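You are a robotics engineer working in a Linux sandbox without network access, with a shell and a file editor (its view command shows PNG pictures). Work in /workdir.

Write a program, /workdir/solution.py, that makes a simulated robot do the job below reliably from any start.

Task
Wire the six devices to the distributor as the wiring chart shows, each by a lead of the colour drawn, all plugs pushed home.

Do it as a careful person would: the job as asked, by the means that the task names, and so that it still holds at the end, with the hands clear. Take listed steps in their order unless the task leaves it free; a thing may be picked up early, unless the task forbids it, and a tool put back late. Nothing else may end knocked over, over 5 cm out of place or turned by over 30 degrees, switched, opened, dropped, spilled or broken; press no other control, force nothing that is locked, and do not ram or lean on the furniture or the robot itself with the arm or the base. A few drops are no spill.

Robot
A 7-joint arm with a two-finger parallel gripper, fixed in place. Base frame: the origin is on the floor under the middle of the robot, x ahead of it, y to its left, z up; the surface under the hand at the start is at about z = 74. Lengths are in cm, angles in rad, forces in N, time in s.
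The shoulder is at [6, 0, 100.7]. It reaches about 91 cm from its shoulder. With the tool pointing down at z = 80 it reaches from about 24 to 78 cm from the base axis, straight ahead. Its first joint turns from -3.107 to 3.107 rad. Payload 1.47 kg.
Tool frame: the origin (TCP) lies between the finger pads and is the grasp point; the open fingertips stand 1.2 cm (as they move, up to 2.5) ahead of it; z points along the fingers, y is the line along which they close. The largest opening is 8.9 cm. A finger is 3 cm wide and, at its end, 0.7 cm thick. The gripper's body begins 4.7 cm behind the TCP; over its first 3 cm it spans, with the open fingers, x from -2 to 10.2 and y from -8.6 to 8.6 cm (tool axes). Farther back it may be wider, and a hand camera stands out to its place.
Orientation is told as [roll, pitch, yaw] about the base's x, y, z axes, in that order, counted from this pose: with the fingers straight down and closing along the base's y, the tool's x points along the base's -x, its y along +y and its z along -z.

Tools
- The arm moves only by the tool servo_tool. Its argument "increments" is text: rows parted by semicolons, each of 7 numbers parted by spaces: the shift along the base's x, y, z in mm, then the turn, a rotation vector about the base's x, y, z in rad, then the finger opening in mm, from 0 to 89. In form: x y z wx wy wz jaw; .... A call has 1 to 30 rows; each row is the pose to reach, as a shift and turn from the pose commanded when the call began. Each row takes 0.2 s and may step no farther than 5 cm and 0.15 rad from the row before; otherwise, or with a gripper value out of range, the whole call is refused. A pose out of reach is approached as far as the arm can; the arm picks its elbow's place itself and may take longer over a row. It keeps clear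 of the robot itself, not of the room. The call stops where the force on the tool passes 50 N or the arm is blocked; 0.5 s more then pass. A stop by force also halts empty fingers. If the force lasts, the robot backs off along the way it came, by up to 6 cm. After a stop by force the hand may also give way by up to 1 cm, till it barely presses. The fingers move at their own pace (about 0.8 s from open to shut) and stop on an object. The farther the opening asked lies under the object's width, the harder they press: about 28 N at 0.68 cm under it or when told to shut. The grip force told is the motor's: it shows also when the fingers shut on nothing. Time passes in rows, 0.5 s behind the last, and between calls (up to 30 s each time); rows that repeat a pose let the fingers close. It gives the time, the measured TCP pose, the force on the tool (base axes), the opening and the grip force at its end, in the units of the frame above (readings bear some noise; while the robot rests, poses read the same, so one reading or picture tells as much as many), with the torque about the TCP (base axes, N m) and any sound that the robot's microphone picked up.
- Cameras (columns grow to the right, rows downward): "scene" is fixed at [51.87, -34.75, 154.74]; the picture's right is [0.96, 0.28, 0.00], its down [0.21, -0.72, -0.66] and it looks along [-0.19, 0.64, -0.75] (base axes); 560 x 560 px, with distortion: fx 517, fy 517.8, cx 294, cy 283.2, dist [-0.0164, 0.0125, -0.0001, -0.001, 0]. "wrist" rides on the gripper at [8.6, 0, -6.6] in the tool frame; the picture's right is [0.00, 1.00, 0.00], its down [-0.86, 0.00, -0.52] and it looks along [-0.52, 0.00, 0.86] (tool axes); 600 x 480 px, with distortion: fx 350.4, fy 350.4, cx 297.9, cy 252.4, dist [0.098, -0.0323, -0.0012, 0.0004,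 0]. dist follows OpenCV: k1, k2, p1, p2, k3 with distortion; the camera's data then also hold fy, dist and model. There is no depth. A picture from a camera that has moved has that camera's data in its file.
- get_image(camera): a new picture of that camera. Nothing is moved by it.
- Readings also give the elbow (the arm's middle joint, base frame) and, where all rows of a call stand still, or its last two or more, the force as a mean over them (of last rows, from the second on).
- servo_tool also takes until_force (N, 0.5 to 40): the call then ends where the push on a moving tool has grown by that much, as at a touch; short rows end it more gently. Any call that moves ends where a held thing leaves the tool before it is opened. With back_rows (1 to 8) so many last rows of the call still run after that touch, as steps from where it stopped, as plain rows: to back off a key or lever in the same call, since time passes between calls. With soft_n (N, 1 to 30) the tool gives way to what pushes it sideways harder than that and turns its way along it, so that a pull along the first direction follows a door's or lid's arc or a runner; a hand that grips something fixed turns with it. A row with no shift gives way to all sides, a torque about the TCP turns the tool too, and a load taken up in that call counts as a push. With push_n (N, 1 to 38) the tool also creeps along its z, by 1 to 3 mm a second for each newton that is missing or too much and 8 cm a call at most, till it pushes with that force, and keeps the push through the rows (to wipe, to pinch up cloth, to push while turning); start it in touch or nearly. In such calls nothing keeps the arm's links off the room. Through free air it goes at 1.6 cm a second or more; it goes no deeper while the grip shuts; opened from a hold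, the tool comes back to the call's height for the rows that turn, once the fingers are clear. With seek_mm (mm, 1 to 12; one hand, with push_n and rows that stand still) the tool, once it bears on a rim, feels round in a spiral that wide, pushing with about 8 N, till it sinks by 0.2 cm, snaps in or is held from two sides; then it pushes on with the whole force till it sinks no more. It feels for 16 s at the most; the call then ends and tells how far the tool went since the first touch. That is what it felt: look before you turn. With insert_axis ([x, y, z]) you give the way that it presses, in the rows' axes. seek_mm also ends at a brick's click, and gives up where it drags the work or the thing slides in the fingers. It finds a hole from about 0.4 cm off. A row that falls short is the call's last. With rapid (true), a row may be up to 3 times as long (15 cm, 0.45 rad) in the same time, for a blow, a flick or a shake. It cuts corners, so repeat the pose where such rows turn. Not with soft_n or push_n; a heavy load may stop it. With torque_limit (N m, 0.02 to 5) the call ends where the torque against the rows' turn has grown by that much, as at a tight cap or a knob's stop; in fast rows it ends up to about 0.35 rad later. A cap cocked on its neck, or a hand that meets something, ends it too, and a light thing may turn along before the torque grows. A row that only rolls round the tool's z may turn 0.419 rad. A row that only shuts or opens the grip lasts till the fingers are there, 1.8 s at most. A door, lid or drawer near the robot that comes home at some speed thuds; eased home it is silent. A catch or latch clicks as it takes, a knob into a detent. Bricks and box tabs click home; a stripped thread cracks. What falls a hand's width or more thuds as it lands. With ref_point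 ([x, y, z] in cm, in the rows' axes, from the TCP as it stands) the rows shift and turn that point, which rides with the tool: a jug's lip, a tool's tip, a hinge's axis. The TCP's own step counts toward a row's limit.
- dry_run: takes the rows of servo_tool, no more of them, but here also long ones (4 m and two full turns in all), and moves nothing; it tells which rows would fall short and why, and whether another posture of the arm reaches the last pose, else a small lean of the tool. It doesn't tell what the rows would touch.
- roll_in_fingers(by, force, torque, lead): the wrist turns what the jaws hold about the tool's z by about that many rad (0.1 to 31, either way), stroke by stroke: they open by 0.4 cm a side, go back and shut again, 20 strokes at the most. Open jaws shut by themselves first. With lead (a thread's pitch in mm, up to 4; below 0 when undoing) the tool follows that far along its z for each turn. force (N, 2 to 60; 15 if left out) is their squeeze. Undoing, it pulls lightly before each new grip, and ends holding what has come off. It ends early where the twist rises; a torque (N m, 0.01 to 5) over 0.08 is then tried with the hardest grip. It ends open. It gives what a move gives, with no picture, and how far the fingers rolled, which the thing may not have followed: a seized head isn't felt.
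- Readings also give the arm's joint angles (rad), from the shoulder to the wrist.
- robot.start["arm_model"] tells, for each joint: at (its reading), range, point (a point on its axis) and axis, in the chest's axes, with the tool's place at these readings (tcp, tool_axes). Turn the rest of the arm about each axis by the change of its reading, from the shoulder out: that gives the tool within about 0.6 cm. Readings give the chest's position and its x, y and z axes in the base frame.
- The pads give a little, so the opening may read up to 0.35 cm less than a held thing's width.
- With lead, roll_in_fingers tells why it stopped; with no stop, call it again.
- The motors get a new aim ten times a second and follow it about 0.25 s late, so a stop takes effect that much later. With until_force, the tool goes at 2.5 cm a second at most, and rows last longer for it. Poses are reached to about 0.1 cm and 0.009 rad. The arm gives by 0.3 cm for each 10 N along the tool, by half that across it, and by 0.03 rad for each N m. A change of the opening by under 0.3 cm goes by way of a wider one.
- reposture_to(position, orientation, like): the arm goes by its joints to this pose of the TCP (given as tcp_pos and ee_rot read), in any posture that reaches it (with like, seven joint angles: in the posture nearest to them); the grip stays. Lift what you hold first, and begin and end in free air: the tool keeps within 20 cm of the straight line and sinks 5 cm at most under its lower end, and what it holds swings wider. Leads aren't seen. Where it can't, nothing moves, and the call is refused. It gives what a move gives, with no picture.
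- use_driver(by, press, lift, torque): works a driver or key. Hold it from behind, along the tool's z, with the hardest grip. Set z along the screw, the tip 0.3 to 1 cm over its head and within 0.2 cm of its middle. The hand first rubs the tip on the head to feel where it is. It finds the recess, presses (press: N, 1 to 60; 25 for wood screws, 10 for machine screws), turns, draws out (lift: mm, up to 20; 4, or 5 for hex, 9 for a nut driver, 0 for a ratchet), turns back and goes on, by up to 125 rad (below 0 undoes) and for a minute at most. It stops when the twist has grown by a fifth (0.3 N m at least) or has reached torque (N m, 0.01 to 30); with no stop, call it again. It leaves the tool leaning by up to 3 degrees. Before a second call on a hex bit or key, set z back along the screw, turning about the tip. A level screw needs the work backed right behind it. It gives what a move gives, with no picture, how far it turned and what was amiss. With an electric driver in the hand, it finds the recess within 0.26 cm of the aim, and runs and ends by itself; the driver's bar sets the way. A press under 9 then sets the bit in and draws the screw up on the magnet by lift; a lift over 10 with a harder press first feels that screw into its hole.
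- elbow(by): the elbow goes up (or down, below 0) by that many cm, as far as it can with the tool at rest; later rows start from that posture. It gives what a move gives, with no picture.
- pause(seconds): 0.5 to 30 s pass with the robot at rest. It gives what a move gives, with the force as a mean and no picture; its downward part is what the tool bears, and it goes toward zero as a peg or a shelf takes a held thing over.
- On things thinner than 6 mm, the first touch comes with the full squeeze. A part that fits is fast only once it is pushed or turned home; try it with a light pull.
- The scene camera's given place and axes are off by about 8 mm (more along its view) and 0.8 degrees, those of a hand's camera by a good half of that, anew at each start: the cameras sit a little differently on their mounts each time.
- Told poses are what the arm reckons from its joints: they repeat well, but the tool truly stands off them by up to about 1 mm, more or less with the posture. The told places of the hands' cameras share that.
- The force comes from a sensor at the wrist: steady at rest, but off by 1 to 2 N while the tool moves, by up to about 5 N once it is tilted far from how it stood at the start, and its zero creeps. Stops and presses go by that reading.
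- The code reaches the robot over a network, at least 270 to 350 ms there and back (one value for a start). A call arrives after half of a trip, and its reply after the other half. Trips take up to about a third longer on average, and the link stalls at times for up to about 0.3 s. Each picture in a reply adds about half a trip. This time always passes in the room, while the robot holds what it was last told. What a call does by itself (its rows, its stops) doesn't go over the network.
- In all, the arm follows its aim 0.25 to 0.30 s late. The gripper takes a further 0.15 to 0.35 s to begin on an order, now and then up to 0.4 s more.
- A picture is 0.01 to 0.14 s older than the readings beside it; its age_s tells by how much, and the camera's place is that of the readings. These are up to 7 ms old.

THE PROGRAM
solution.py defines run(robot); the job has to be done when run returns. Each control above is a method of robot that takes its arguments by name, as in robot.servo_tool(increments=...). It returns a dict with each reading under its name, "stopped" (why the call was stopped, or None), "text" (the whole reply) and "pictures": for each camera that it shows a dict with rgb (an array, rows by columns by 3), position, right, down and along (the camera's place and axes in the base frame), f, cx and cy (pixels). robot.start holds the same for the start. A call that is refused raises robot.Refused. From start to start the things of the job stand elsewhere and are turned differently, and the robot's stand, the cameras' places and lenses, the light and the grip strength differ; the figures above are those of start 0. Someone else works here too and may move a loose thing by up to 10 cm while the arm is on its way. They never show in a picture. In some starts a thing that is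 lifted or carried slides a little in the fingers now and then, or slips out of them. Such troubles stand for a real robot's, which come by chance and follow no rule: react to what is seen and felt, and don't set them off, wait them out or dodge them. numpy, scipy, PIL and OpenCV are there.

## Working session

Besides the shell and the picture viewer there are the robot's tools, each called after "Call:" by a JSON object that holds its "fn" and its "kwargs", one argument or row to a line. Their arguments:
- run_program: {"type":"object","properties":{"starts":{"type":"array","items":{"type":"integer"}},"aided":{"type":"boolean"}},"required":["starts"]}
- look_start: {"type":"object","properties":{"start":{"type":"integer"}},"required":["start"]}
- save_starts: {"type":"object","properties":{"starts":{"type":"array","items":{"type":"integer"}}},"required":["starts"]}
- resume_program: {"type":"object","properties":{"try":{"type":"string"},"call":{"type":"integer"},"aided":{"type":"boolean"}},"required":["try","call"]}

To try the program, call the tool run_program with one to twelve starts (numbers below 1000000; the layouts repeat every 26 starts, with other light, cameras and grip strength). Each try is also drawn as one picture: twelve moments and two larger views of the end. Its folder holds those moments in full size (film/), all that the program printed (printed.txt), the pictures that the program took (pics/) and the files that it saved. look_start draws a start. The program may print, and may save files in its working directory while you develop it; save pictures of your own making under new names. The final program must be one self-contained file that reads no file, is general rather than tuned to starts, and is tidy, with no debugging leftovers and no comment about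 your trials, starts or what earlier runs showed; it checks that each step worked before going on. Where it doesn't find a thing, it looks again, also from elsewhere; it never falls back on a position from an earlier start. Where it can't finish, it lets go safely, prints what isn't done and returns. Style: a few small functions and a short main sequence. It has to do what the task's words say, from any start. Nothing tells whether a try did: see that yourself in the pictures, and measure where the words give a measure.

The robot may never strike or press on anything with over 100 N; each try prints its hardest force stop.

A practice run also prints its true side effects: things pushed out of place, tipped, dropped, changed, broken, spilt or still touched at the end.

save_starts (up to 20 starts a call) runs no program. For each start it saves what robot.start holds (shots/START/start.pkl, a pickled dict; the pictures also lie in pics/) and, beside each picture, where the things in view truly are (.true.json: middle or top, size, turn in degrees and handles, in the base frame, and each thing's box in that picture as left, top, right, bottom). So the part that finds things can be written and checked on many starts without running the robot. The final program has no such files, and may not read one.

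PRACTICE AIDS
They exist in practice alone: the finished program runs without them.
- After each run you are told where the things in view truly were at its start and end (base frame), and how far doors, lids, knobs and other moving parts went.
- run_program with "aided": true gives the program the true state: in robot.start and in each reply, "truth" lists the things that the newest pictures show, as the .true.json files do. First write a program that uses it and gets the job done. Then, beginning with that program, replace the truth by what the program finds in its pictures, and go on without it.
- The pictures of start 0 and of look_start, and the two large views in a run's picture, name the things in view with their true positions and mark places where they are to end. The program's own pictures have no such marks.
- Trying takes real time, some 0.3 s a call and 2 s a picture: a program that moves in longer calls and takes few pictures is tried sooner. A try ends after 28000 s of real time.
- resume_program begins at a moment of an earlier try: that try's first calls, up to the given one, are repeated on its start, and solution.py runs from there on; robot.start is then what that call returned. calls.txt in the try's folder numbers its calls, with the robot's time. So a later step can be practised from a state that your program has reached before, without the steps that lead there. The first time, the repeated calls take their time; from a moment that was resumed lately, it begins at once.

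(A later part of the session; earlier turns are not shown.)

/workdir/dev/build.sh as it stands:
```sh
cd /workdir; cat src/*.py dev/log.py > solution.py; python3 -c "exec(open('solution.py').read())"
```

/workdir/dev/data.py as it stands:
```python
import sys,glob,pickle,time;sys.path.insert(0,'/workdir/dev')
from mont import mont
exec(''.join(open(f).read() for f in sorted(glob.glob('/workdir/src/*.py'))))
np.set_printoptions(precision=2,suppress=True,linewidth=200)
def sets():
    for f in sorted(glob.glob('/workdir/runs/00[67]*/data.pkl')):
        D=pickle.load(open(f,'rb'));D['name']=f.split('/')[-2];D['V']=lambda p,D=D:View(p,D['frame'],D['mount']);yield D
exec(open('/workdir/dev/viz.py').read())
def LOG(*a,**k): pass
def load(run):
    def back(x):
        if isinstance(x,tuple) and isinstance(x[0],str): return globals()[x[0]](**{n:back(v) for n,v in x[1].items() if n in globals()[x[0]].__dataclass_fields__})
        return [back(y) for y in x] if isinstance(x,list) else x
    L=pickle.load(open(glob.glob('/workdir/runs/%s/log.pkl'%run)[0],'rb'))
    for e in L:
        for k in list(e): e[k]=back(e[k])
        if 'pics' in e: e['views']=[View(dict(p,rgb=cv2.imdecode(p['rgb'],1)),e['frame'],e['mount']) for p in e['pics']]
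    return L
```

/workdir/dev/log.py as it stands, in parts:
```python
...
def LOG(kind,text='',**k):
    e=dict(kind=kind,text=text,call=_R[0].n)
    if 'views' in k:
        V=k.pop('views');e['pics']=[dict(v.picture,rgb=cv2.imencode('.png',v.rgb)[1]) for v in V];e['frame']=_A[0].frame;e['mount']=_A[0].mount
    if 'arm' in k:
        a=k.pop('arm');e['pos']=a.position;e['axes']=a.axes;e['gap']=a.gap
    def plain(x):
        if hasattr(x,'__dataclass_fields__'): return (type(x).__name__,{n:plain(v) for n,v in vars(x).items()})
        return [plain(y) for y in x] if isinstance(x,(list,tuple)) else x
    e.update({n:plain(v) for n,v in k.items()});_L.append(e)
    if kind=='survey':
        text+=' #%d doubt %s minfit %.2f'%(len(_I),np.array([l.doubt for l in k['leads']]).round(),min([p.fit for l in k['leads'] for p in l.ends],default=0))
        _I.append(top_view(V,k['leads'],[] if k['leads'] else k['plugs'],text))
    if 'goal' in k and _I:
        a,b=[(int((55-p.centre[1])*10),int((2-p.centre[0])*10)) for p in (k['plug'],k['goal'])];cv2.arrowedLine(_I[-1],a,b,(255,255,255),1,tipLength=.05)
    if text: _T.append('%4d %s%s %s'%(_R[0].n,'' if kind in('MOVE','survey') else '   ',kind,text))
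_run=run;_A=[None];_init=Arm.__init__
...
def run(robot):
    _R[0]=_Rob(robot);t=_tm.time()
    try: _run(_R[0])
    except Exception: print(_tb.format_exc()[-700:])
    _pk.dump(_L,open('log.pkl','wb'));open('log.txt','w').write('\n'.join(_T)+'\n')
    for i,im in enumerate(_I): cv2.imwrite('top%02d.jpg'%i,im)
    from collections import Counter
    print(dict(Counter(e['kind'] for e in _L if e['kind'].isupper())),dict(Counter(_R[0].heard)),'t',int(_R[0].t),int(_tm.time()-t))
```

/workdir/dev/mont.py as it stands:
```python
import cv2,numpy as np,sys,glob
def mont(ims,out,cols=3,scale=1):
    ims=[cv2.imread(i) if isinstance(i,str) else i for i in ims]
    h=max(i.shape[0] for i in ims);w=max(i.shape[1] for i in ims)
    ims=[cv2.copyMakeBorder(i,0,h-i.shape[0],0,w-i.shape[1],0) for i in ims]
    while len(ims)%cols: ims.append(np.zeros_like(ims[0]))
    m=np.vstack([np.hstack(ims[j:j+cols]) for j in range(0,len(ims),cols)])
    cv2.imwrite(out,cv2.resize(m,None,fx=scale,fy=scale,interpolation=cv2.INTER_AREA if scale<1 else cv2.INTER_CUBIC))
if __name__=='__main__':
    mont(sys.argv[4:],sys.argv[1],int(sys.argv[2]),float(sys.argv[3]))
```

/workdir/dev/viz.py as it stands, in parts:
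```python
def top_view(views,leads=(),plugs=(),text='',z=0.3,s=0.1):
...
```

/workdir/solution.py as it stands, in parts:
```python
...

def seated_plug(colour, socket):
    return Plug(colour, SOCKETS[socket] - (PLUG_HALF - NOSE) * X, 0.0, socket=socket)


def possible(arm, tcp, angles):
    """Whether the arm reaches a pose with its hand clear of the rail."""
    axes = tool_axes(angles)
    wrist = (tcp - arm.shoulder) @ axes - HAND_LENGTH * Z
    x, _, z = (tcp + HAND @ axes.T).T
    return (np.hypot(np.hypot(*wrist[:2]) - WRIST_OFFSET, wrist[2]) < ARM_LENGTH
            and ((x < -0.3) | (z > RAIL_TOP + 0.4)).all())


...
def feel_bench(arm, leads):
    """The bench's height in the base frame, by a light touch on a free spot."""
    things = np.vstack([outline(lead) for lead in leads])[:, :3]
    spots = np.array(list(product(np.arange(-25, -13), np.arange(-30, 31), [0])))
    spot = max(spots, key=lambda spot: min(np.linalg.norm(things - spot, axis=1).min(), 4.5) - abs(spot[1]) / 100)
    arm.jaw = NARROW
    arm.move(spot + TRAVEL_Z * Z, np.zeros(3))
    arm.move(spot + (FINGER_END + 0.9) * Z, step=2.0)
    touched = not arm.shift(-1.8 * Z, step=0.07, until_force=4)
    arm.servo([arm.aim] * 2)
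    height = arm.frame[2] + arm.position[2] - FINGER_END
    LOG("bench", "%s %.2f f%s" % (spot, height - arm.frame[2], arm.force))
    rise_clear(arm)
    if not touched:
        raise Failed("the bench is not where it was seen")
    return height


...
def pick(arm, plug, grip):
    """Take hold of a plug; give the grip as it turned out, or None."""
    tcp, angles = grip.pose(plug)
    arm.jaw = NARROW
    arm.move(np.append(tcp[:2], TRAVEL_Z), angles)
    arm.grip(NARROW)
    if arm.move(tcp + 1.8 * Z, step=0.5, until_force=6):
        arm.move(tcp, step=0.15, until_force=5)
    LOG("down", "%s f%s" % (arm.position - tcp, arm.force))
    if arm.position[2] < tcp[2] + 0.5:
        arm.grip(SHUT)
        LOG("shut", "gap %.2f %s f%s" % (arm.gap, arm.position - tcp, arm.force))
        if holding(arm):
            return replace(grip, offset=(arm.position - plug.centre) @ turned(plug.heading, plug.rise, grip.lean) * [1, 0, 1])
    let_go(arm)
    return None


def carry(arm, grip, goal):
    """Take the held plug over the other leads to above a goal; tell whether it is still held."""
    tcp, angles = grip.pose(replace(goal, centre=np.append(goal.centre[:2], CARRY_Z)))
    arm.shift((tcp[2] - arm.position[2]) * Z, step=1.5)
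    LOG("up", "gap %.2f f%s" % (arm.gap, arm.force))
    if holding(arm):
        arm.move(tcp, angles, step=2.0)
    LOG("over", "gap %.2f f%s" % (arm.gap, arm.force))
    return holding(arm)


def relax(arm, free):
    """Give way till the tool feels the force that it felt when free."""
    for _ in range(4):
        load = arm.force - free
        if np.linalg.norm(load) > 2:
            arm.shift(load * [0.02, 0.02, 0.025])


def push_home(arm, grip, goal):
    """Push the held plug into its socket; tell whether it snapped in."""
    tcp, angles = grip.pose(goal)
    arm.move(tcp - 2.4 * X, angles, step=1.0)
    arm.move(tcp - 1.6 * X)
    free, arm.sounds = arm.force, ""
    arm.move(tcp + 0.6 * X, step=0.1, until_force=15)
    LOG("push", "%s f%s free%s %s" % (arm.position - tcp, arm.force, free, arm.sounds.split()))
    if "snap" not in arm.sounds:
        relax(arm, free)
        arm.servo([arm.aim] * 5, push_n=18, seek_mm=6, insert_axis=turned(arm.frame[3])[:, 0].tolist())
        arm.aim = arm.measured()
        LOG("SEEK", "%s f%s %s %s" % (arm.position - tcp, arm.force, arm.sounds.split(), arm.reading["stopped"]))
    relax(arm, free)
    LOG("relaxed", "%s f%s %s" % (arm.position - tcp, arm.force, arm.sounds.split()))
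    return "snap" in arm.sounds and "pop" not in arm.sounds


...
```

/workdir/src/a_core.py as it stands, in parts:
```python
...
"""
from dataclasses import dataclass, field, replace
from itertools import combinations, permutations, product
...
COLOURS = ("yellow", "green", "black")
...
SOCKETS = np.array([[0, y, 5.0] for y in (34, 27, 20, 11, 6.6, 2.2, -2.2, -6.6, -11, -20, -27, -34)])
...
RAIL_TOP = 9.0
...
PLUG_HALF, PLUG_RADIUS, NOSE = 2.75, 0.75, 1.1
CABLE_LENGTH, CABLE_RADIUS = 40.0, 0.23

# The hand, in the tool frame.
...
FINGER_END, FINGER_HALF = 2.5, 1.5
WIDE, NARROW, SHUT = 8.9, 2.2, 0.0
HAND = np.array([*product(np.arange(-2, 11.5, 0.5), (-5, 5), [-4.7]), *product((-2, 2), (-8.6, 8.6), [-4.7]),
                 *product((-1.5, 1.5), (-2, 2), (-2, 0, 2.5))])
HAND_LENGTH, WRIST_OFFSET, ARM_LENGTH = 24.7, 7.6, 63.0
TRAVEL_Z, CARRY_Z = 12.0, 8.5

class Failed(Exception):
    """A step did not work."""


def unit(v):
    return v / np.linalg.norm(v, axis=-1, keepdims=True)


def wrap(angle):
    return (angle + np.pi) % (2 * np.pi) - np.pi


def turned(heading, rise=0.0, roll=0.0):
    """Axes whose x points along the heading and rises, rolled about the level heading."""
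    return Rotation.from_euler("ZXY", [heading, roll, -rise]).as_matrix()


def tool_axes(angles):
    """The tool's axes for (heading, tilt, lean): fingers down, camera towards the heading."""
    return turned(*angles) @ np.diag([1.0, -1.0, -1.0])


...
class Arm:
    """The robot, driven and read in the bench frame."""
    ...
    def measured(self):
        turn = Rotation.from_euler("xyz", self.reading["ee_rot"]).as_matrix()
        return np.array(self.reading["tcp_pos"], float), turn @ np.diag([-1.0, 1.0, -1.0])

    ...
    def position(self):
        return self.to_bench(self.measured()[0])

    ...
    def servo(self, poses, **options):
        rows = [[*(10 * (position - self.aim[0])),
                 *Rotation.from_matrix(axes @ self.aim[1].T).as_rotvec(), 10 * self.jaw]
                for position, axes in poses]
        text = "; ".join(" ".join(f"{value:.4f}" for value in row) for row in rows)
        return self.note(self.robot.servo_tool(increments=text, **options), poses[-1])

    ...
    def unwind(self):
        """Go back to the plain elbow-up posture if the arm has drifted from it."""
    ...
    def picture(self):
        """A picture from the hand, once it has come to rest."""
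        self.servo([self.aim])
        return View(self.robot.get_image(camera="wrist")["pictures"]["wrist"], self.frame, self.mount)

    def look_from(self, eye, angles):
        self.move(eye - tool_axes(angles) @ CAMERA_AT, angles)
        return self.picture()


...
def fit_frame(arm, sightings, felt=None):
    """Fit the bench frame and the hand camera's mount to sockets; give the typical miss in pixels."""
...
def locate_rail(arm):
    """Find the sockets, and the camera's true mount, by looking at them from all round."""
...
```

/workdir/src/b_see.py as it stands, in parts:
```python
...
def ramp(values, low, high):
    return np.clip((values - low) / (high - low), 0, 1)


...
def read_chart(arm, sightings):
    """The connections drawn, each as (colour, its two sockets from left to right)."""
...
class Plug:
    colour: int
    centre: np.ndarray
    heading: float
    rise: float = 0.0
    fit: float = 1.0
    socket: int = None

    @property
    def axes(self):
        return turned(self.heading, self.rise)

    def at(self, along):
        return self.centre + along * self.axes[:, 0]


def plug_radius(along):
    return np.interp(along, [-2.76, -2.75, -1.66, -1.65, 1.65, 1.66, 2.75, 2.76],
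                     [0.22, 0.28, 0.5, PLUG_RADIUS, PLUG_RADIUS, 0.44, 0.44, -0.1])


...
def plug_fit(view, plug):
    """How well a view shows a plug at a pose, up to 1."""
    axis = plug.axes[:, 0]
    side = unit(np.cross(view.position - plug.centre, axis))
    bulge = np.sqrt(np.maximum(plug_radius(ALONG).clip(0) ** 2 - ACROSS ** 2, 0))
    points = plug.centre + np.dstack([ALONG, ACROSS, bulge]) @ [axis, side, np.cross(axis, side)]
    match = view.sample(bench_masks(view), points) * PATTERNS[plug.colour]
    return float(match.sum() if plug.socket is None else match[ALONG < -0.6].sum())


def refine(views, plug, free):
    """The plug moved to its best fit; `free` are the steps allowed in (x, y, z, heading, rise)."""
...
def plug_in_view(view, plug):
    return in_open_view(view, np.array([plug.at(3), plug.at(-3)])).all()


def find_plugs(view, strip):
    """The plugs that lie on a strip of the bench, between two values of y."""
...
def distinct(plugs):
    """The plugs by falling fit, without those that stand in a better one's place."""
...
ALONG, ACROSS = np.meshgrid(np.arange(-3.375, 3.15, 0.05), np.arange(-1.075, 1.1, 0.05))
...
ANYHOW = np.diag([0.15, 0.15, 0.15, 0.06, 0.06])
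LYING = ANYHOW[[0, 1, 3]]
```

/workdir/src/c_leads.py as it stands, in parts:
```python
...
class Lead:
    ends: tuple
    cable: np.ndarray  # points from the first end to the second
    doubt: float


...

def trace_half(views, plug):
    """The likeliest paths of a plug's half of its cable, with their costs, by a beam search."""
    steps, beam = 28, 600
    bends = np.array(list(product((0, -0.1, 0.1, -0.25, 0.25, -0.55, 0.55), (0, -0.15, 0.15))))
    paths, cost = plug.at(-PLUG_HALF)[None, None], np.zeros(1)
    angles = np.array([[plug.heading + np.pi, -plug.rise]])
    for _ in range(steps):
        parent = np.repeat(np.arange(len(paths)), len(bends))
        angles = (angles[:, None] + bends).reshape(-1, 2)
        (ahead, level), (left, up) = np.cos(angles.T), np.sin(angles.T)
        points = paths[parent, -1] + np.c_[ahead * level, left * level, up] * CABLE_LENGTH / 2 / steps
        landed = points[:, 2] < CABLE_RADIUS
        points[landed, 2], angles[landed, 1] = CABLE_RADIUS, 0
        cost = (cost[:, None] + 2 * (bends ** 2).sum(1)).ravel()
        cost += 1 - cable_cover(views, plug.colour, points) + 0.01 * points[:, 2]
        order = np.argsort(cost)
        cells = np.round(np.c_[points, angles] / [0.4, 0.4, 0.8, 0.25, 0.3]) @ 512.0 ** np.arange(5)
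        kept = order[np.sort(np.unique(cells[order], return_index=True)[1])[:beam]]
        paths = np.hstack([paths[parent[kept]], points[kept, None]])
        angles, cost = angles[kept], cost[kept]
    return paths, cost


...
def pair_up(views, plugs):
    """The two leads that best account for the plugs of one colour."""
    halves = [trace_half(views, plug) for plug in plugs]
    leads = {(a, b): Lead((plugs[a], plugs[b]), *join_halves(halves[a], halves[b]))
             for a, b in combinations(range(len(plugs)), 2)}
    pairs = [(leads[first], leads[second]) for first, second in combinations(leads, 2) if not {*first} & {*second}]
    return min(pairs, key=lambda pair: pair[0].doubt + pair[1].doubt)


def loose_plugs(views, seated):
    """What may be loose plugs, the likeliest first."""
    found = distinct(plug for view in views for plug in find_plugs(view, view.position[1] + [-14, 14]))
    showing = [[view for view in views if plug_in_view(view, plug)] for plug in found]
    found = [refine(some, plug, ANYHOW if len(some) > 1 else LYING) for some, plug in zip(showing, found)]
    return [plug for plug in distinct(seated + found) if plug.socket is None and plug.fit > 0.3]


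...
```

```bash
cd /workdir && python3 - <<'E'
s=open('src/b_see.py').read()
s=s.replace("    return float(match.sum() if plug.socket is None else match[ALONG < -0.6].sum())\n","    return float(match[(ALONG > plug.bare[0]) & (ALONG < plug.bare[1])].sum())\n")
s=s.replace("    socket: int = None\n","    socket: int = None\n    bare: tuple = (-3.4, 3.2)  # the stretch of it that can be seen\n")
s=s.replace("np.array([plug.at(3), plug.at(-3)])","np.array([plug.at(along) for along in plug.bare])")
s=s.replace('''def plug_radius(along):''','''def seated_plug(colour, socket):
    return Plug(colour, SOCKETS[socket] - (PLUG_HALF - NOSE) * X, 0.0, socket=socket, bare=(-3.4, -0.6))


def plug_radius(along):''')
open('src/b_see.py','w').write(s)

s=open('src/c_leads.py').read()
s=s[:s.index("def loose_plugs")]
s=s.replace("    doubt: float\n","    doubt: float = 0.0\n")
s=s.replace('''def trace_half(views, plug):
    """The likeliest paths of a plug's half of its cable, with their costs, by a beam search."""
    steps, beam = 28, 600
''','''def trace_cable(views, plug, length):
    """The likeliest paths of a length of cable from a plug, and their costs, by a beam search."""
    beam = 600
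''').replace("for _ in range(steps):","for _ in range(round(length / CABLE_STEP)):").replace("* CABLE_LENGTH / 2 / steps","* CABLE_STEP").replace("trace_half(views, plug) for","trace_cable(views, plug, CABLE_LENGTH / 2) for")
s+='''def showing(views, plug):
    return [view for view in views if plug_in_view(view, plug)]


def socketed_plugs(views, wiring):
    """The plugs that are seen in their sockets, each as deep as it sits."""
    wanted = [seated_plug(colour, socket) for colour, sockets in wiring for socket in sockets]
    found = [refine(showing(views, plug) or views, plug, ANYHOW[:2]) for plug in wanted]
    return [replace(plug, fit=1.0) for plug, place in zip(found, wanted)
            if plug.fit > 0.25 and (np.abs(plug.centre - place.centre) < [NOSE, 0.3, 0.3]).all()]


def loose_plugs(views):
    """Whatever looks like a plug on the bench."""
    found = distinct(plug for view in views for plug in find_plugs(view, view.position[1] + [-14, 14]))
    found = [refine(some, plug, ANYHOW if len(some) > 1 else LYING)
             for plug in found for some in [showing(views, plug)]]
    return [plug for plug in found if plug.fit > 0.46]


def far_plug(views, plug):
    """Where the other plug of a lead has to be, going by its cable alone."""
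    path = trace_cable(views, plug, CABLE_LENGTH + PLUG_HALF)[0][0]
    ahead, left, up = unit(path[-1] - path[-5])
    return Plug(plug.colour, path[-1], np.arctan2(left, ahead), np.arcsin(up), fit=0.0)


def find_leads(views, plugs):
    """The two leads of some plugs of one colour; plugs that do not show are found by their cables."""
    leads = pair_up(views, plugs[:6])
    if not leads:
        leads = pair_up(views, distinct(plugs[:4] + [far_plug(views, plug) for plug in plugs[:4]]))
    return leads


def survey(arm, wiring):
    """Look over the bench and find the six leads."""
    for x, z, tilt in ((-10, 38, 0.32), (-15, 33, 0.55), (-6, 35, 0.25)):
        arm.jaw = WIDE
        arm.unwind()
        views = [arm.look_from([x, y, z], [0, tilt, 0]) for y in np.linspace(1, -1, 5) * np.copysign(36, arm.position[1])]
        plugs = distinct(socketed_plugs(views, wiring) + loose_plugs(views))
        leads = [lead for colour in range(3)
                 for lead in find_leads(views, [plug for plug in plugs if plug.colour == colour])]
        LOG("survey", views=views, leads=leads, plugs=plugs)
        if len(leads) == len(wiring):
            return leads
    raise Failed("not all leads could be made out")


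'''
s=s.replace("""    pairs = [(leads[first], leads[second]) for first, second in combinations(leads, 2) if not {*first} & {*second}]
    return min(pairs, key=lambda pair: pair[0].doubt + pair[1].doubt)
""","""    likely = [ends for ends, lead in leads.items() if lead.doubt < 45]
    pairs = [[leads[first], leads[second]] for first, second in combinations(likely, 2) if not {*first} & {*second}]
    return min(pairs, default=[],
               key=lambda pair: sum(lead.doubt / 2 - 20 * end.fit for lead in pair for end in lead.ends))
""")
open('src/c_leads.py','w').write(s)
s=open('src/a_core.py').read()
s=s.replace("CABLE_LENGTH, CABLE_RADIUS = 40.0, 0.23","CABLE_LENGTH, CABLE_RADIUS = 40.0, 0.23\nCABLE_STEP = CABLE_LENGTH / 56")
open('src/a_core.py','w').write(s)
E
cat > src/d_hand.py <<'E'
# ---------------------------------------------------------------- handling

@dataclass
class Grip:
    """How the tool stands to a plug: tilted and leaning, with the TCP offset from the plug's centre."""
    tilt: float
    lean: float
    offset: np.ndarray

    def pose(self, plug):
        return (plug.centre + turned(plug.heading, plug.rise, self.lean) @ self.offset,
                np.array([plug.heading, plug.rise + self.tilt, self.lean]))


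def possible(arm, tcp, angles):
    """Whether the arm reaches a pose with its hand clear of the rail."""
    axes = tool_axes(angles)
    wrist = (tcp - arm.shoulder) @ axes - HAND_LENGTH * Z
    x, _, z = (tcp + HAND @ axes.T).T
    return (ARM_SPAN[0] < np.hypot(np.hypot(*wrist[:2]) - WRIST_OFFSET, wrist[2]) < ARM_SPAN[1]
            and ((x < -0.3) | (z > RAIL_TOP + 0.4)).all())


def choose_grip(arm, places, depth=PLUG_RADIUS - 0.12):
    """The most upright grip that serves at all places, with the fingertips `depth` under the axis, or None."""
    for tilt, lean in sorted(product(np.arange(0.05, 0.42, 0.05), (0, -0.1, 0.1, -0.2, 0.2)),
                             key=lambda pair: pair[0] + 2 * abs(pair[1])):
        ahead = FINGER_END * np.sin(tilt) + FINGER_HALF * np.cos(tilt)
        below = FINGER_END * np.cos(tilt) + FINGER_HALF * np.sin(tilt) + 1.6 * abs(lean)
        grip = Grip(tilt, lean, np.array([PLUG_HALF - NOSE - 0.5 - ahead, 0, below - depth]))
        if all(possible(arm, *grip.pose(place)) for place in places):
            return grip
    return None


def holding(arm, radius=PLUG_RADIUS):
    return abs(arm.gap - 2 * radius) < 0.17


def let_go(arm):
    """Open the fingers a little and rise clear of the leads and the rail."""
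    if arm.jaw == SHUT:
        arm.grip(arm.gap + FINGER_PLAY)
    arm.shift(max(TRAVEL_Z - arm.position[2], 0) * Z, step=1.5)


def feel_bench(arm, leads):
    """The bench's height in the base frame, by a light touch on a free spot."""
    things = outline(leads)[:, :3]
    spots = np.array(list(product(np.arange(-25, -13), np.arange(-30, 31), [0])))
    spot = max(spots, key=lambda spot: min(np.linalg.norm(things - spot, axis=1).min(), 4.5) - abs(spot[1]) / 100)
    arm.jaw = 2 * PLUG_RADIUS
    arm.move(spot + TRAVEL_Z * Z, np.zeros(3))
    arm.move(spot + (FINGER_END + 0.9) * Z, step=2.0)
    if arm.shift(-1.8 * Z, step=0.07, until_force=4):
        raise Failed("the bench is not where it was seen")
    height = arm.frame[2] + arm.position[2] - FINGER_END
    LOG("bench", "%s %.2f f%s" % (spot, height - arm.frame[2], arm.force))
    let_go(arm)
    return height


def look_closely(arm, plug, grip):
    """The plug's exact pose, from two near views."""
    views = [arm.look_from(plug.centre * [1, 1, 0] + turned(plug.heading) @ [2.5, side, 20.5],
                           [plug.heading, max(grip.tilt, 0.15), grip.lean]) for side in (-4, 4)]
    seen = refine(views, plug, ANYHOW)
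    LOG("close", "%s %.2f %.2f fit %.2f>%.2f tilt %.2f %.1f" % (seen.centre - plug.centre * [1, 1, 0], seen.heading - plug.heading, seen.rise, plug.fit, seen.fit, grip.tilt, grip.lean), views=views, plug=seen)
    if seen.fit < 0.45 or np.linalg.norm(seen.centre - plug.centre) > 0.8:
        raise Missed("the plug is no longer where it was seen")
    if seen.centre[2] < PLUG_RADIUS + 0.15 and abs(seen.rise) < 0.07:
        return refine(views, lying(seen), LYING)
    return seen


def take_hold(arm, place, grip, radius, depth_allowed):
    """Lower the fingers round a plug or cable and shut them; give the grip as it turned out."""
    tcp, angles = grip.pose(place)
    arm.jaw = 2 * radius + FINGER_PLAY
    arm.move(np.append(tcp[:2], TRAVEL_Z), angles)
    arm.grip(arm.jaw)
    if arm.move(tcp + 1.8 * Z, step=0.5, until_force=6):
        arm.move(tcp, step=0.13, until_force=4)
    LOG("down", "%s f%s" % (arm.position - tcp, arm.force))
    if np.linalg.norm(arm.position - tcp) > depth_allowed:
        raise Missed("something lies in the fingers' way")
    arm.grip(SHUT)
    LOG("shut", "gap %.2f %s f%s" % (arm.gap, arm.position - tcp, arm.force))
    if not holding(arm, radius):
        raise Missed("the fingers did not get a clean hold")
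    offset = (arm.position - place.centre) @ turned(place.heading, place.rise, grip.lean)
    return replace(grip, offset=offset * [1, 0, 1])


def carry(arm, grip, places):
    """Lift the held plug over the other leads and take it above some places in turn."""
    poses = [grip.pose(replace(place, centre=np.append(place.centre[:2], CARRY_Z), rise=0)) for place in places]
    arm.shift((poses[0][0][2] - arm.position[2]) * Z, step=1.5)
    arrived = all(holding(arm) and arm.move(*pose, step=2.0) for pose in poses)
    LOG("over", "gap %.2f f%s" % (arm.gap, arm.force))
    if not (arrived and holding(arm)):
        raise Missed("the plug was lost on the way")


def sits_as_gripped(arm, grip):
    """Whether the held plug's nose shows where it should."""
    view = arm.picture()
    heading = arm.angles[0]
    held = Plug(2, arm.position - turned(heading, 0, grip.lean) @ grip.offset, heading, bare=(0.5, 3.2))
    shifts = np.arange(-1.2, 1.21, 0.05)
    fits = np.array([plug_fit(view, replace(held, centre=held.at(shift))) for shift in shifts])
    LOG("held", "shift %.2f fit %.2f %.2f" % (shifts[fits.argmax()], fits.max(), fits[np.abs(shifts) < 0.22].max()), views=[view], grip=grip, arm=arm)
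    return True


def relax(arm, free):
    """Give way till the tool feels the force that it felt when free."""
    for _ in range(3):
        load = arm.force - free
        if np.linalg.norm(load) > 3:
            arm.shift(load * [0.025, 0.015, 0.01])


def push_home(arm, grip, goal):
    """Push the held plug into its socket; if it does not snap in, draw it back. Tell whether it did."""
    tcp, angles = grip.pose(goal)
    arm.move(tcp - STAND_OFF * X, angles, step=1.0)
    arm.move(tcp - (NOSE + 0.5) * X)
    free, arm.sounds = arm.force, ""
    arm.move(tcp + 0.7 * X, step=0.11, until_force=20)
    LOG("push", "%s f%s free%s %s" % (arm.position - tcp, arm.force, free, arm.sounds.split()))
    relax(arm, free)
    if "snap" not in arm.sounds and holding(arm):
        arm.servo([arm.aim] * 5, push_n=20, seek_mm=6, insert_axis=turned(arm.frame[3])[:, 0].tolist())
        arm.aim = arm.measured()
        LOG("SEEK", "%s f%s %s %s" % (arm.position - tcp, arm.force, arm.sounds.split(), str(arm.reading["stopped"])[:50]))
        relax(arm, free)
    LOG("relaxed", "%s f%s %s" % (arm.position - tcp, arm.force, arm.sounds.split()))
    if "snap" in arm.sounds and "pop" not in arm.sounds:
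        return True
    arm.move(tcp - STAND_OFF * X, angles, step=0.5)
    return False


def plug_in(arm, plug, goal, detour):
    """Move a plug into its socket; if it will not go in, put it back."""
    grip = choose_grip(arm, [plug, goal])
    plug = look_closely(arm, plug, grip)
    grip = take_hold(arm, plug, grip, PLUG_RADIUS, 0.45 - 0.5 * grip.tilt)
    carry(arm, grip, detour + [replace(goal, centre=goal.at(-STAND_OFF))])
    if not (sits_as_gripped(arm, grip) and push_home(arm, grip, goal)):
        carry(arm, grip, [plug])
        arm.move(grip.pose(plug)[0] + 0.2 * Z, step=0.3, until_force=5)
        raise Missed("the plug did not go in")


def tow(arm, place, grip, pull):
    """Take a cable at a place and drag it, a little above the bench."""
    take_hold(arm, place, grip, CABLE_RADIUS, 0.6)
    for shift in (TOW_LIFT * Z, pull, (CABLE_RADIUS + 0.6 - TOW_LIFT - place.centre[2]) * Z):
        arm.shift(shift, step=0.5, until_force=6)
        LOG("tow", "gap %.2f %s f%s" % (arm.gap, arm.position, arm.force))
        if not holding(arm, CABLE_RADIUS):
            raise Missed("the cable was lost on the way")


E
cat > src/e_main.py <<'E'
# ---------------------------------------------------------------- the order of work

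@dataclass
class Move:
    """A plug that has yet to go to its goal, and the same for the other end of its lead."""
    lead: Lead
    plug: Plug
    goal: Plug
    partner: Plug
    partner_goal: Plug


def open_moves(leads, wiring):
    """The moves that are left, with each lead given to the nearest connection of its colour."""
    def way(lead, sockets):
        return sum((end.centre[1] - SOCKETS[socket, 1]) ** 2 + 1e6 * (end.socket not in (None, socket))
                   for end, socket in zip(lead.ends, sockets))

    cost = [[min(way(lead, sockets), way(lead, sockets[::-1])) + 1e8 * (lead.ends[0].colour != colour)
             for colour, sockets in wiring] for lead in leads]
    moves = []
    for lead, index in zip(leads, linear_sum_assignment(cost)[1]):
        colour, sockets = wiring[index]
        goals = [seated_plug(colour, socket) for socket in min(permutations(sockets), key=lambda s: way(lead, s))]
        moves += [Move(lead, lead.ends[end], goals[end], lead.ends[1 - end], goals[1 - end]) for end in (0, 1)]
    return [move for move in moves if np.linalg.norm(move.plug.centre - move.goal.centre) > 0.45]


def outline(leads, without=None, skip=10):
    """Points (x, y, z, radius) along leads, leaving out one plug and the cable's points next to it."""
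    points = [[*end.at(along), plug_radius(along)] for lead in leads for end in lead.ends if end is not without
              for along in np.linspace(-2.5, 2.5, 9)]
    for lead in leads:
        first, last = (skip * (end is without) for end in lead.ends)
        points += [[*point, CABLE_RADIUS] for point in lead.cable[first:len(lead.cable) - last]]
    return np.array(points)


def clutter(place, things):
    """How much of the things lies over a plug or where the fingers go down beside it."""
    along, across, up = ((things[:, :3] - place.centre) @ turned(place.heading)).T
    room, high = np.abs(across) - things[:, 3], ramp(up + things[:, 3], -0.2, 0.6)
    beside = ramp(room, 2.4, 1.4) * ramp(np.abs(along + 0.4), 2.8, 1.8) * (0.25 + 0.75 * high)
    over = ramp(room, 1.2, 0.6) * ramp(np.abs(along), 4.5, 3) * high
    return np.maximum(beside, over).sum()


def finished_lead(move):
    """Roughly how a lead will hang once both of its plugs are in."""
    t = np.linspace(0, 1, 58)[:, None]
    first, second = move.goal.at(-PLUG_HALF), move.partner_goal.at(-PLUG_HALF)
    curves = [first + (second - first) * t ** 2 * (3 - 2 * t) - bow * t * (1 - t) * X for bow in range(20, 90, 2)]
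    return Lead((move.goal, move.partner_goal),
                min(curves, key=lambda curve: abs(np.linalg.norm(np.diff(curve, axis=0), axis=1).sum() - CABLE_LENGTH - 1)))


def depth_in_loop(lead, point):
    """How far a point is inside the loop that a finished lead makes with the rail; under 0 outside."""
    loop = np.vstack([lead.cable[0] + 20 * X, lead.cable, lead.cable[-1] + 20 * X])[:, :2]
    return cv2.pointPolygonTest(loop.astype(np.float32), (float(point[0]), float(point[1])), True)


def burial(plug, goal, lead):
    """From 0 to 1: how surely a finished lead would cover a plug, or fence it off from its goal."""
    depths = np.array([depth_in_loop(lead, plug.at(along)) for along in (-1.5, 0, 1.5)])
    return ramp(np.abs(depths).min() if depth_in_loop(lead, goal.centre) > 0 else -depths.max(), 3.5, 1.5)


def hindrance(plug, goal, leads, things):
    """How hard it is to take a plug straight to its goal; from 1 on it is better towed elsewhere first."""
    fenced = any(depth_in_loop(lead, plug.centre) > 0 > depth_in_loop(lead, goal.centre)
                 for lead in leads if all(end.socket is not None for end in lead.ends))
    askew = plug.fit < 0.4 or plug.centre[2] > 2.2 or abs(plug.rise) > 0.35
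    return clutter(plug, things) / 3 + 1.5 * fenced + 1.5 * askew


def difficulty(arm, move, leads):
    things = outline(leads, move.plug)
    return hindrance(move.plug, move.goal, leads, things) + 2 * (not choose_grip(arm, [move.plug, move.goal]))


def in_the_way(move, moves):
    """The moves of other leads whose plugs this move's lead would bury."""
    lead = finished_lead(move)
    return [other for other in moves if other.lead is not move.lead and burial(other.plug, other.goal, lead) > 0.6]


def next_move(arm, moves, leads):
    """Finish a lead that is begun; else begin the easiest, with the end that need not pass the other."""
    def cost(move):
        side = np.sign(move.goal.centre[1] - move.partner_goal.centre[1])
        passing = ramp(side * (move.goal.centre[1] - move.partner.centre[1]), 9, 3)
        both = sum(min(difficulty(arm, own, leads), 1.5) * (1 if own is move else 0.4)
                   for own in moves if own.lead is move.lead)
        span = np.linalg.norm(move.goal.centre - move.partner.centre)
        return len(in_the_way(move, moves)) + both + 4 * passing + span / 60 - 100 * (move.partner.socket is not None)

    return min(moves, key=cost)


def parking_costs(move, moves, coming, leads, pulls):
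    """For each pull, how bad a place it leaves the plug in, now and with the leads still to be laid."""
    things = outline(leads, move.plug, 40)
    later = [(finished_lead(other), 2 if other is coming else 0.25) for other in moves if other.lead is not move.lead]
    costs = []
    for pull in pulls:
        plug = lying(replace(move.plug, centre=move.plug.centre + pull, fit=1.0))
        x, y, _ = plug.centre
        edges = 3 * ramp(x, -23, -29) + 3 * ramp(x, -9, -4) + 3 * ramp(abs(y), 43, 48)
        side = np.sign(move.goal.centre[1] - move.partner_goal.centre[1])
        costs.append(hindrance(plug, move.goal, leads, things) + edges + np.linalg.norm(pull) / 30
                     + ramp(side * (y - move.partner.centre[1]), 5, -1)
                     + sum(weight * burial(plug, move.goal, lead) for lead, weight in later))
    return np.array(costs)


def plan_tow(arm, move, moves, coming, leads):
    """Where to take a plug's cable, by which grip, and which way to pull it to get the plug to a free place."""
    pulls = np.array([length * turned(heading)[:, 0] for length in (3, 5, 7, 9, 12, 15, 18, 21)
                      for heading in np.arange(24) * np.pi / 12])
    parking = parking_costs(move, moves, coming, leads, pulls)
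    cable = move.lead.cable[::1 if move.plug is move.lead.ends[0] else -1]
    options = []
    for index in range(3, 36):
        ahead, left, _ = cable[index - 2] - cable[index + 2]
        place = Plug(move.plug.colour, cable[index], wrap(2 * np.arctan2(left, ahead)) / 2)
        things = outline(leads, move.plug, index + 8)
        taut = unit(place.centre - move.plug.centre)
        astray = np.linalg.norm(pulls - np.maximum(pulls @ taut, 0)[:, None] * taut, axis=1) * ramp(index, 3, 16)
        path = place.centre + np.linspace(0.1, 1, 12)[:, None, None] * pulls
        raised = things[things[:, 2] > place.centre[2] + TOW_LIFT - 0.5]
        snags = (np.linalg.norm(path[..., None, :2] - raised[:, :2], axis=3) < 1.8).any((0, 2))
        spare = CABLE_LENGTH - index * CABLE_STEP - np.linalg.norm(path[-1] - cable[-1], axis=1)
        costs = parking + clutter(place, things) + index / 25 + astray / 5 + 3 * snags + 5 * ramp(spare, 7, 2)
        options += [(cost, place, pull) for cost, pull in zip(costs, pulls)]
    for cost, place, pull in sorted(options, key=lambda option: option[0])[:400]:
        grip = choose_grip(arm, [place, replace(place, centre=place.centre + pull)], 0.7)
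        if grip and choose_grip(arm, [lying(replace(move.plug, centre=move.plug.centre + pull)), move.goal]):
            LOG("TOW", "%s %s at %s by %s cost %.1f tilt %.2f" % (COLOURS[place.colour], move.plug.centre, place.centre, pull, cost, grip.tilt), plug=place, goal=replace(place, centre=place.centre + pull))
            return place, grip, pull
    raise Missed("there is no way to tow the plug")


def detour(move):
    """A plug that drags its partner along goes round behind the finished leads."""
    far = move.partner.socket is None and abs(move.goal.centre[1] - move.partner.centre[1]) > 22
    return [replace(move.goal, centre=move.goal.at(-17))] if far else []


def work_once(arm, leads, moves, misses, tows):
    """Plug one plug in, or tow one out of the way."""
    move = next_move(arm, moves, leads)
    blockers = [other for other in in_the_way(move, moves) if tows[other.goal.socket] < 3]
    LOG("plan", "%s %s h%.2f r%.2f -> %d diff %.1f blockers %s" % (COLOURS[move.plug.colour], move.plug.centre, move.plug.heading, move.plug.rise, move.goal.socket, difficulty(arm, move, leads), [b.goal.socket for b in blockers]))
    if not blockers and difficulty(arm, move, leads) + 0.5 * misses[move.goal.socket] < 1:
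        misses[move.goal.socket] += 1
        LOG("MOVE", plug=move.plug, goal=move.goal)
        plug_in(arm, move.plug, move.goal, detour(move))
    else:
        towed = min(blockers, key=lambda other: difficulty(arm, other, leads), default=move)
        misses[towed.goal.socket] = 0
        tows[towed.goal.socket] += 1
        tow(arm, *plan_tow(arm, towed, moves, move, leads))


def get_ready(arm):
    sightings = locate_rail(arm)
    wiring = read_chart(arm, sightings)
    fit_frame(arm, sightings, feel_bench(arm, survey(arm, wiring)))
    LOG("frame", "%s %s" % (arm.frame, arm.mount))
    return wiring


def wire_up(arm):
    wiring = get_ready(arm)
    misses, tows = Counter(), Counter()
    for _ in range(26):
        leads = survey(arm, wiring)
        moves = open_moves(leads, wiring)
        if not moves:
            return
        try:
            work_once(arm, leads, moves, misses, tows)
        except Missed as reason:
            LOG("MISSED", str(reason))
        let_go(arm)
    raise Failed("too many tries")


def run(robot):
    arm = Arm(robot)
    try:
        wire_up(arm)
    except Failed as reason:
        print(f"Not done: {reason}")
E
python3 - <<'E'
s=open('/workdir/src/a_core.py').read()
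s=s.replace("from dataclasses import dataclass, field, replace","from collections import Counter\nfrom dataclasses import dataclass, replace")
s=s.replace("WIDE, NARROW, SHUT = 8.9, 2.2, 0.0","WIDE, SHUT, FINGER_PLAY = 8.9, 0.0, 0.8")
s=s.replace("ARM_LENGTH = 24.7, 7.6, 63.0","ARM_SPAN = 24.7, 7.6, (15.0, 63.0)").replace("TRAVEL_Z, CARRY_Z = 12.0, 8.5","TRAVEL_Z, CARRY_Z, TOW_LIFT, STAND_OFF = 12.0, 8.5, 2.2, 2.4")
s=s.replace('''    """A step did not work."""
''','''    """The job cannot be finished."""


class Missed(Exception):
    """A step did not work and may be tried again."""
''')
open('/workdir/src/a_core.py','w').write(s)
s=open('/workdir/src/b_see.py').read()
s=s.replace('''def plug_radius(along):''','''def lying(plug):
    return replace(plug, centre=np.append(plug.centre[:2], PLUG_RADIUS), rise=0.0)


def plug_radius(along):''')
open('/workdir/src/b_see.py','w').write(s)
s=open('/workdir/dev/log.py').read()
s=s.replace("in('MOVE','survey')","in('plan','TOW','survey')").replace("e=dict(kind=kind,text=text,call=_R[0].n)","e=dict(kind=kind,text=text,call=_R[0].n,state={n:v for n,v in vars(_A[0]).items() if n not in('robot','reading')},joints=_A[0].reading['joint angles'])")
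s=s.replace("[] if k['leads'] else k['plugs']","[] if len(k['leads'])==6 else k['plugs']")
open('/workdir/dev/log.py','w').write(s)
E
cat >> dev/data.py <<'E'
WIRING=[(0,[0,4]),(1,[1,6]),(2,[2,3]),(0,[5,9]),(2,[8,10]),(1,[7,11])]
def fake(e):
    a=Arm.__new__(Arm);a.frame=e['frame'];a.mount=e['mount'];a.base_shoulder=np.array([6,0,100.7]);vars(a).update(e.get('state',{}));return a
def resee(views):
    plugs=distinct(socketed_plugs(views,WIRING)+loose_plugs(views))
    return [l for c in range(3) for l in find_leads(views,[p for p in plugs if p.colour==c])],plugs
def replan(e,again=False):
    global LOG,plug_in,tow
    leads,plugs=resee(e['views']) if again else (e['leads'],e['plugs'])
    im=top_view(e['views'],leads,[] if len(leads)==6 else plugs,str(np.array([l.doubt for l in leads]).round()))
    def LOG(kind,text='',**k):
        if text: print('  ',kind,text)
        if 'goal' in k:
            a,b=[(int((55-p.centre[1])*10),int((2-p.centre[0])*10)) for p in (k['plug'],k['goal'])];cv2.arrowedLine(im,a,b,(255,255,255),1,tipLength=.05)
    plug_in=tow=lambda *a:None
    if len(leads)==6 and open_moves(leads,WIRING):
        try: work_once(fake(e),leads,open_moves(leads,WIRING),Counter(),Counter())
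        except Missed as x: print(x)
    return im
E
cat > /tmp/t.py <<'E'
exec(open('dev/data.py').read())
ims=[]
for r,sel in (('010_start21',(1,5,10,12,13)),('010_start31',(1,11,19))):
 S=[e for e in load(r) if e['kind']=='survey']
 for i in sel:
  t=time.time();ims.append(replan(S[i],True));print(r,i,round(time.time()-t,1))
mont(ims,'tmp/m1.png',2,.8)
E
python3 /tmp/t.py
```

```text
   plan black [-14.51 -16.53   0.63] h0.59 r0.02 -> 8 diff 0.0 blockers []
010_start21 1 8.0
   plan yellow [-12.27  25.24   0.72] h0.80 r0.02 -> 0 diff 0.0 blockers [6]
   TOW green [-10.85  35.33   0.7 ] at [-15.58  36.6    0.67] by [-2.12  2.12  0.  ] cost 0.2 tilt 0.05
010_start21 5 10.0
   plan green [-4.2  -8.7   0.68] h0.39 r-0.01 -> 11 diff 3.6 blockers []
   TOW green [-4.2  -8.7   0.68] at [-17.81 -11.79   0.23] by [-7.  0.  0.] cost 10.3 tilt 0.05
010_start21 10 12.9
   plan green [-4.21 -8.7   0.67] h0.39 r-0.02 -> 11 diff 5.1 blockers []
   TOW green [-4.21 -8.7   0.67] at [-22.95  -7.57   0.44] by [-17.39  -4.66   0.  ] cost 8.2 tilt 0.35
010_start21 12 12.1
   plan green [-4.21 -8.7   0.67] h0.39 r-0.01 -> 11 diff 5.1 blockers []
   TOW green [-4.21 -8.7   0.67] at [-22.96  -7.64   0.34] by [-17.39  -4.66   0.  ] cost 8.4 tilt 0.35
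010_start21 13 14.4
   plan black [-15.86 -14.5    0.64] h-0.07 r0.01 -> 10 diff 0.0 blockers []
010_start31 1 8.4
   plan black [-12.95  -4.16   0.98] h-1.15 r-0.00 -> 3 diff 3.1 blockers []
   TOW black [-12.95  -4.16   0.98] at [-17.8    6.05   1.02] by [-2.6  1.5  0. ] cost 0.9 tilt 0.05
010_start31 11 10.7
   plan green [-5.28 -8.19  0.69] h-0.10 r0.02 -> 11 diff 4.1 blockers []
   TOW green [-5.28 -8.19  0.69] at [-17.73  -6.04   0.23] by [-8.69  2.33  0.  ] cost 4.3 tilt 0.05
010_start31 19 11.5
```

View /workdir/tmp/m1.png

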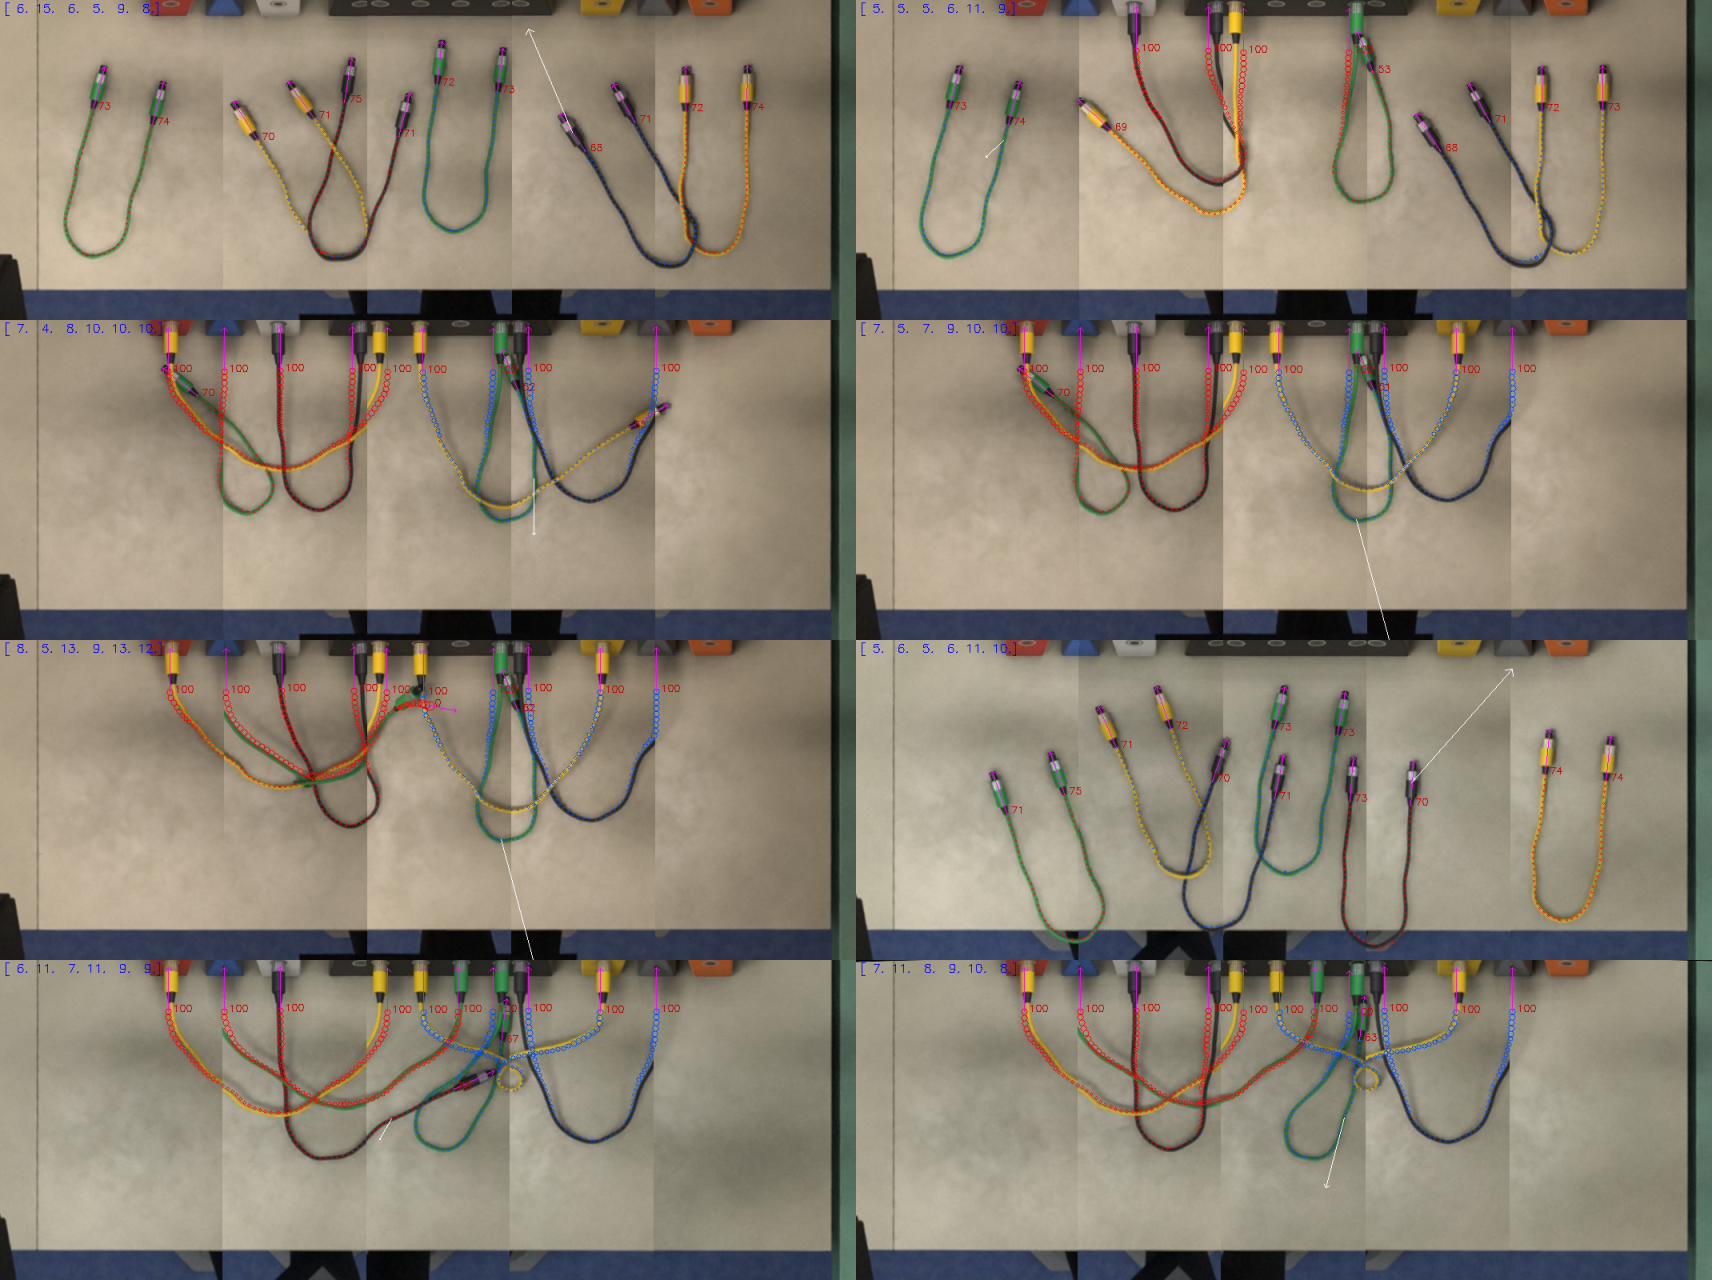

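```bash
cd /workdir && python3 - <<'E'
s=open('src/e_main.py').read()
s=s.replace(""" + 3 * snags + 5 * ramp(spare, 7, 2)
        options += [(cost, place, pull) for cost, pull in zip(costs, pulls)]
""",""" + 3 * snags
        options += [(cost, place, pull) for cost, pull in zip(costs[spare > 3], pulls[spare > 3])]
""")
s=s.replace("""    fenced = any(depth_in_loop(lead, plug.centre) > 0 > depth_in_loop(lead, goal.centre)
                 for lead in leads if all(end.socket is not None for end in lead.ends))
""","""    fenced = any(depth_in_loop(lead, plug.centre) > 0 > depth_in_loop(lead, goal.centre)
                 for lead in leads if all(end.socket is not None for end in lead.ends))
""").replace("+ 1.5 * fenced +","+ fenced * (1.2 + 3 * ramp(plug.centre[0], -22, 0)) +")
open('src/e_main.py','w').write(s)
s=open('src/d_hand.py').read()
s=s.replace("""    if arm.move(tcp + 1.8 * Z, step=0.5, until_force=6):
        arm.move(tcp, step=0.13, until_force=4)
""","""    if arm.move(tcp + 1.8 * Z, step=0.5, until_force=6) and not arm.move(tcp, step=0.13, until_force=4):
        arm.shift(0.04 * Z)
""")
open('src/d_hand.py','w').write(s)
E
sh dev/build.sh
```

```text
(no output)
```

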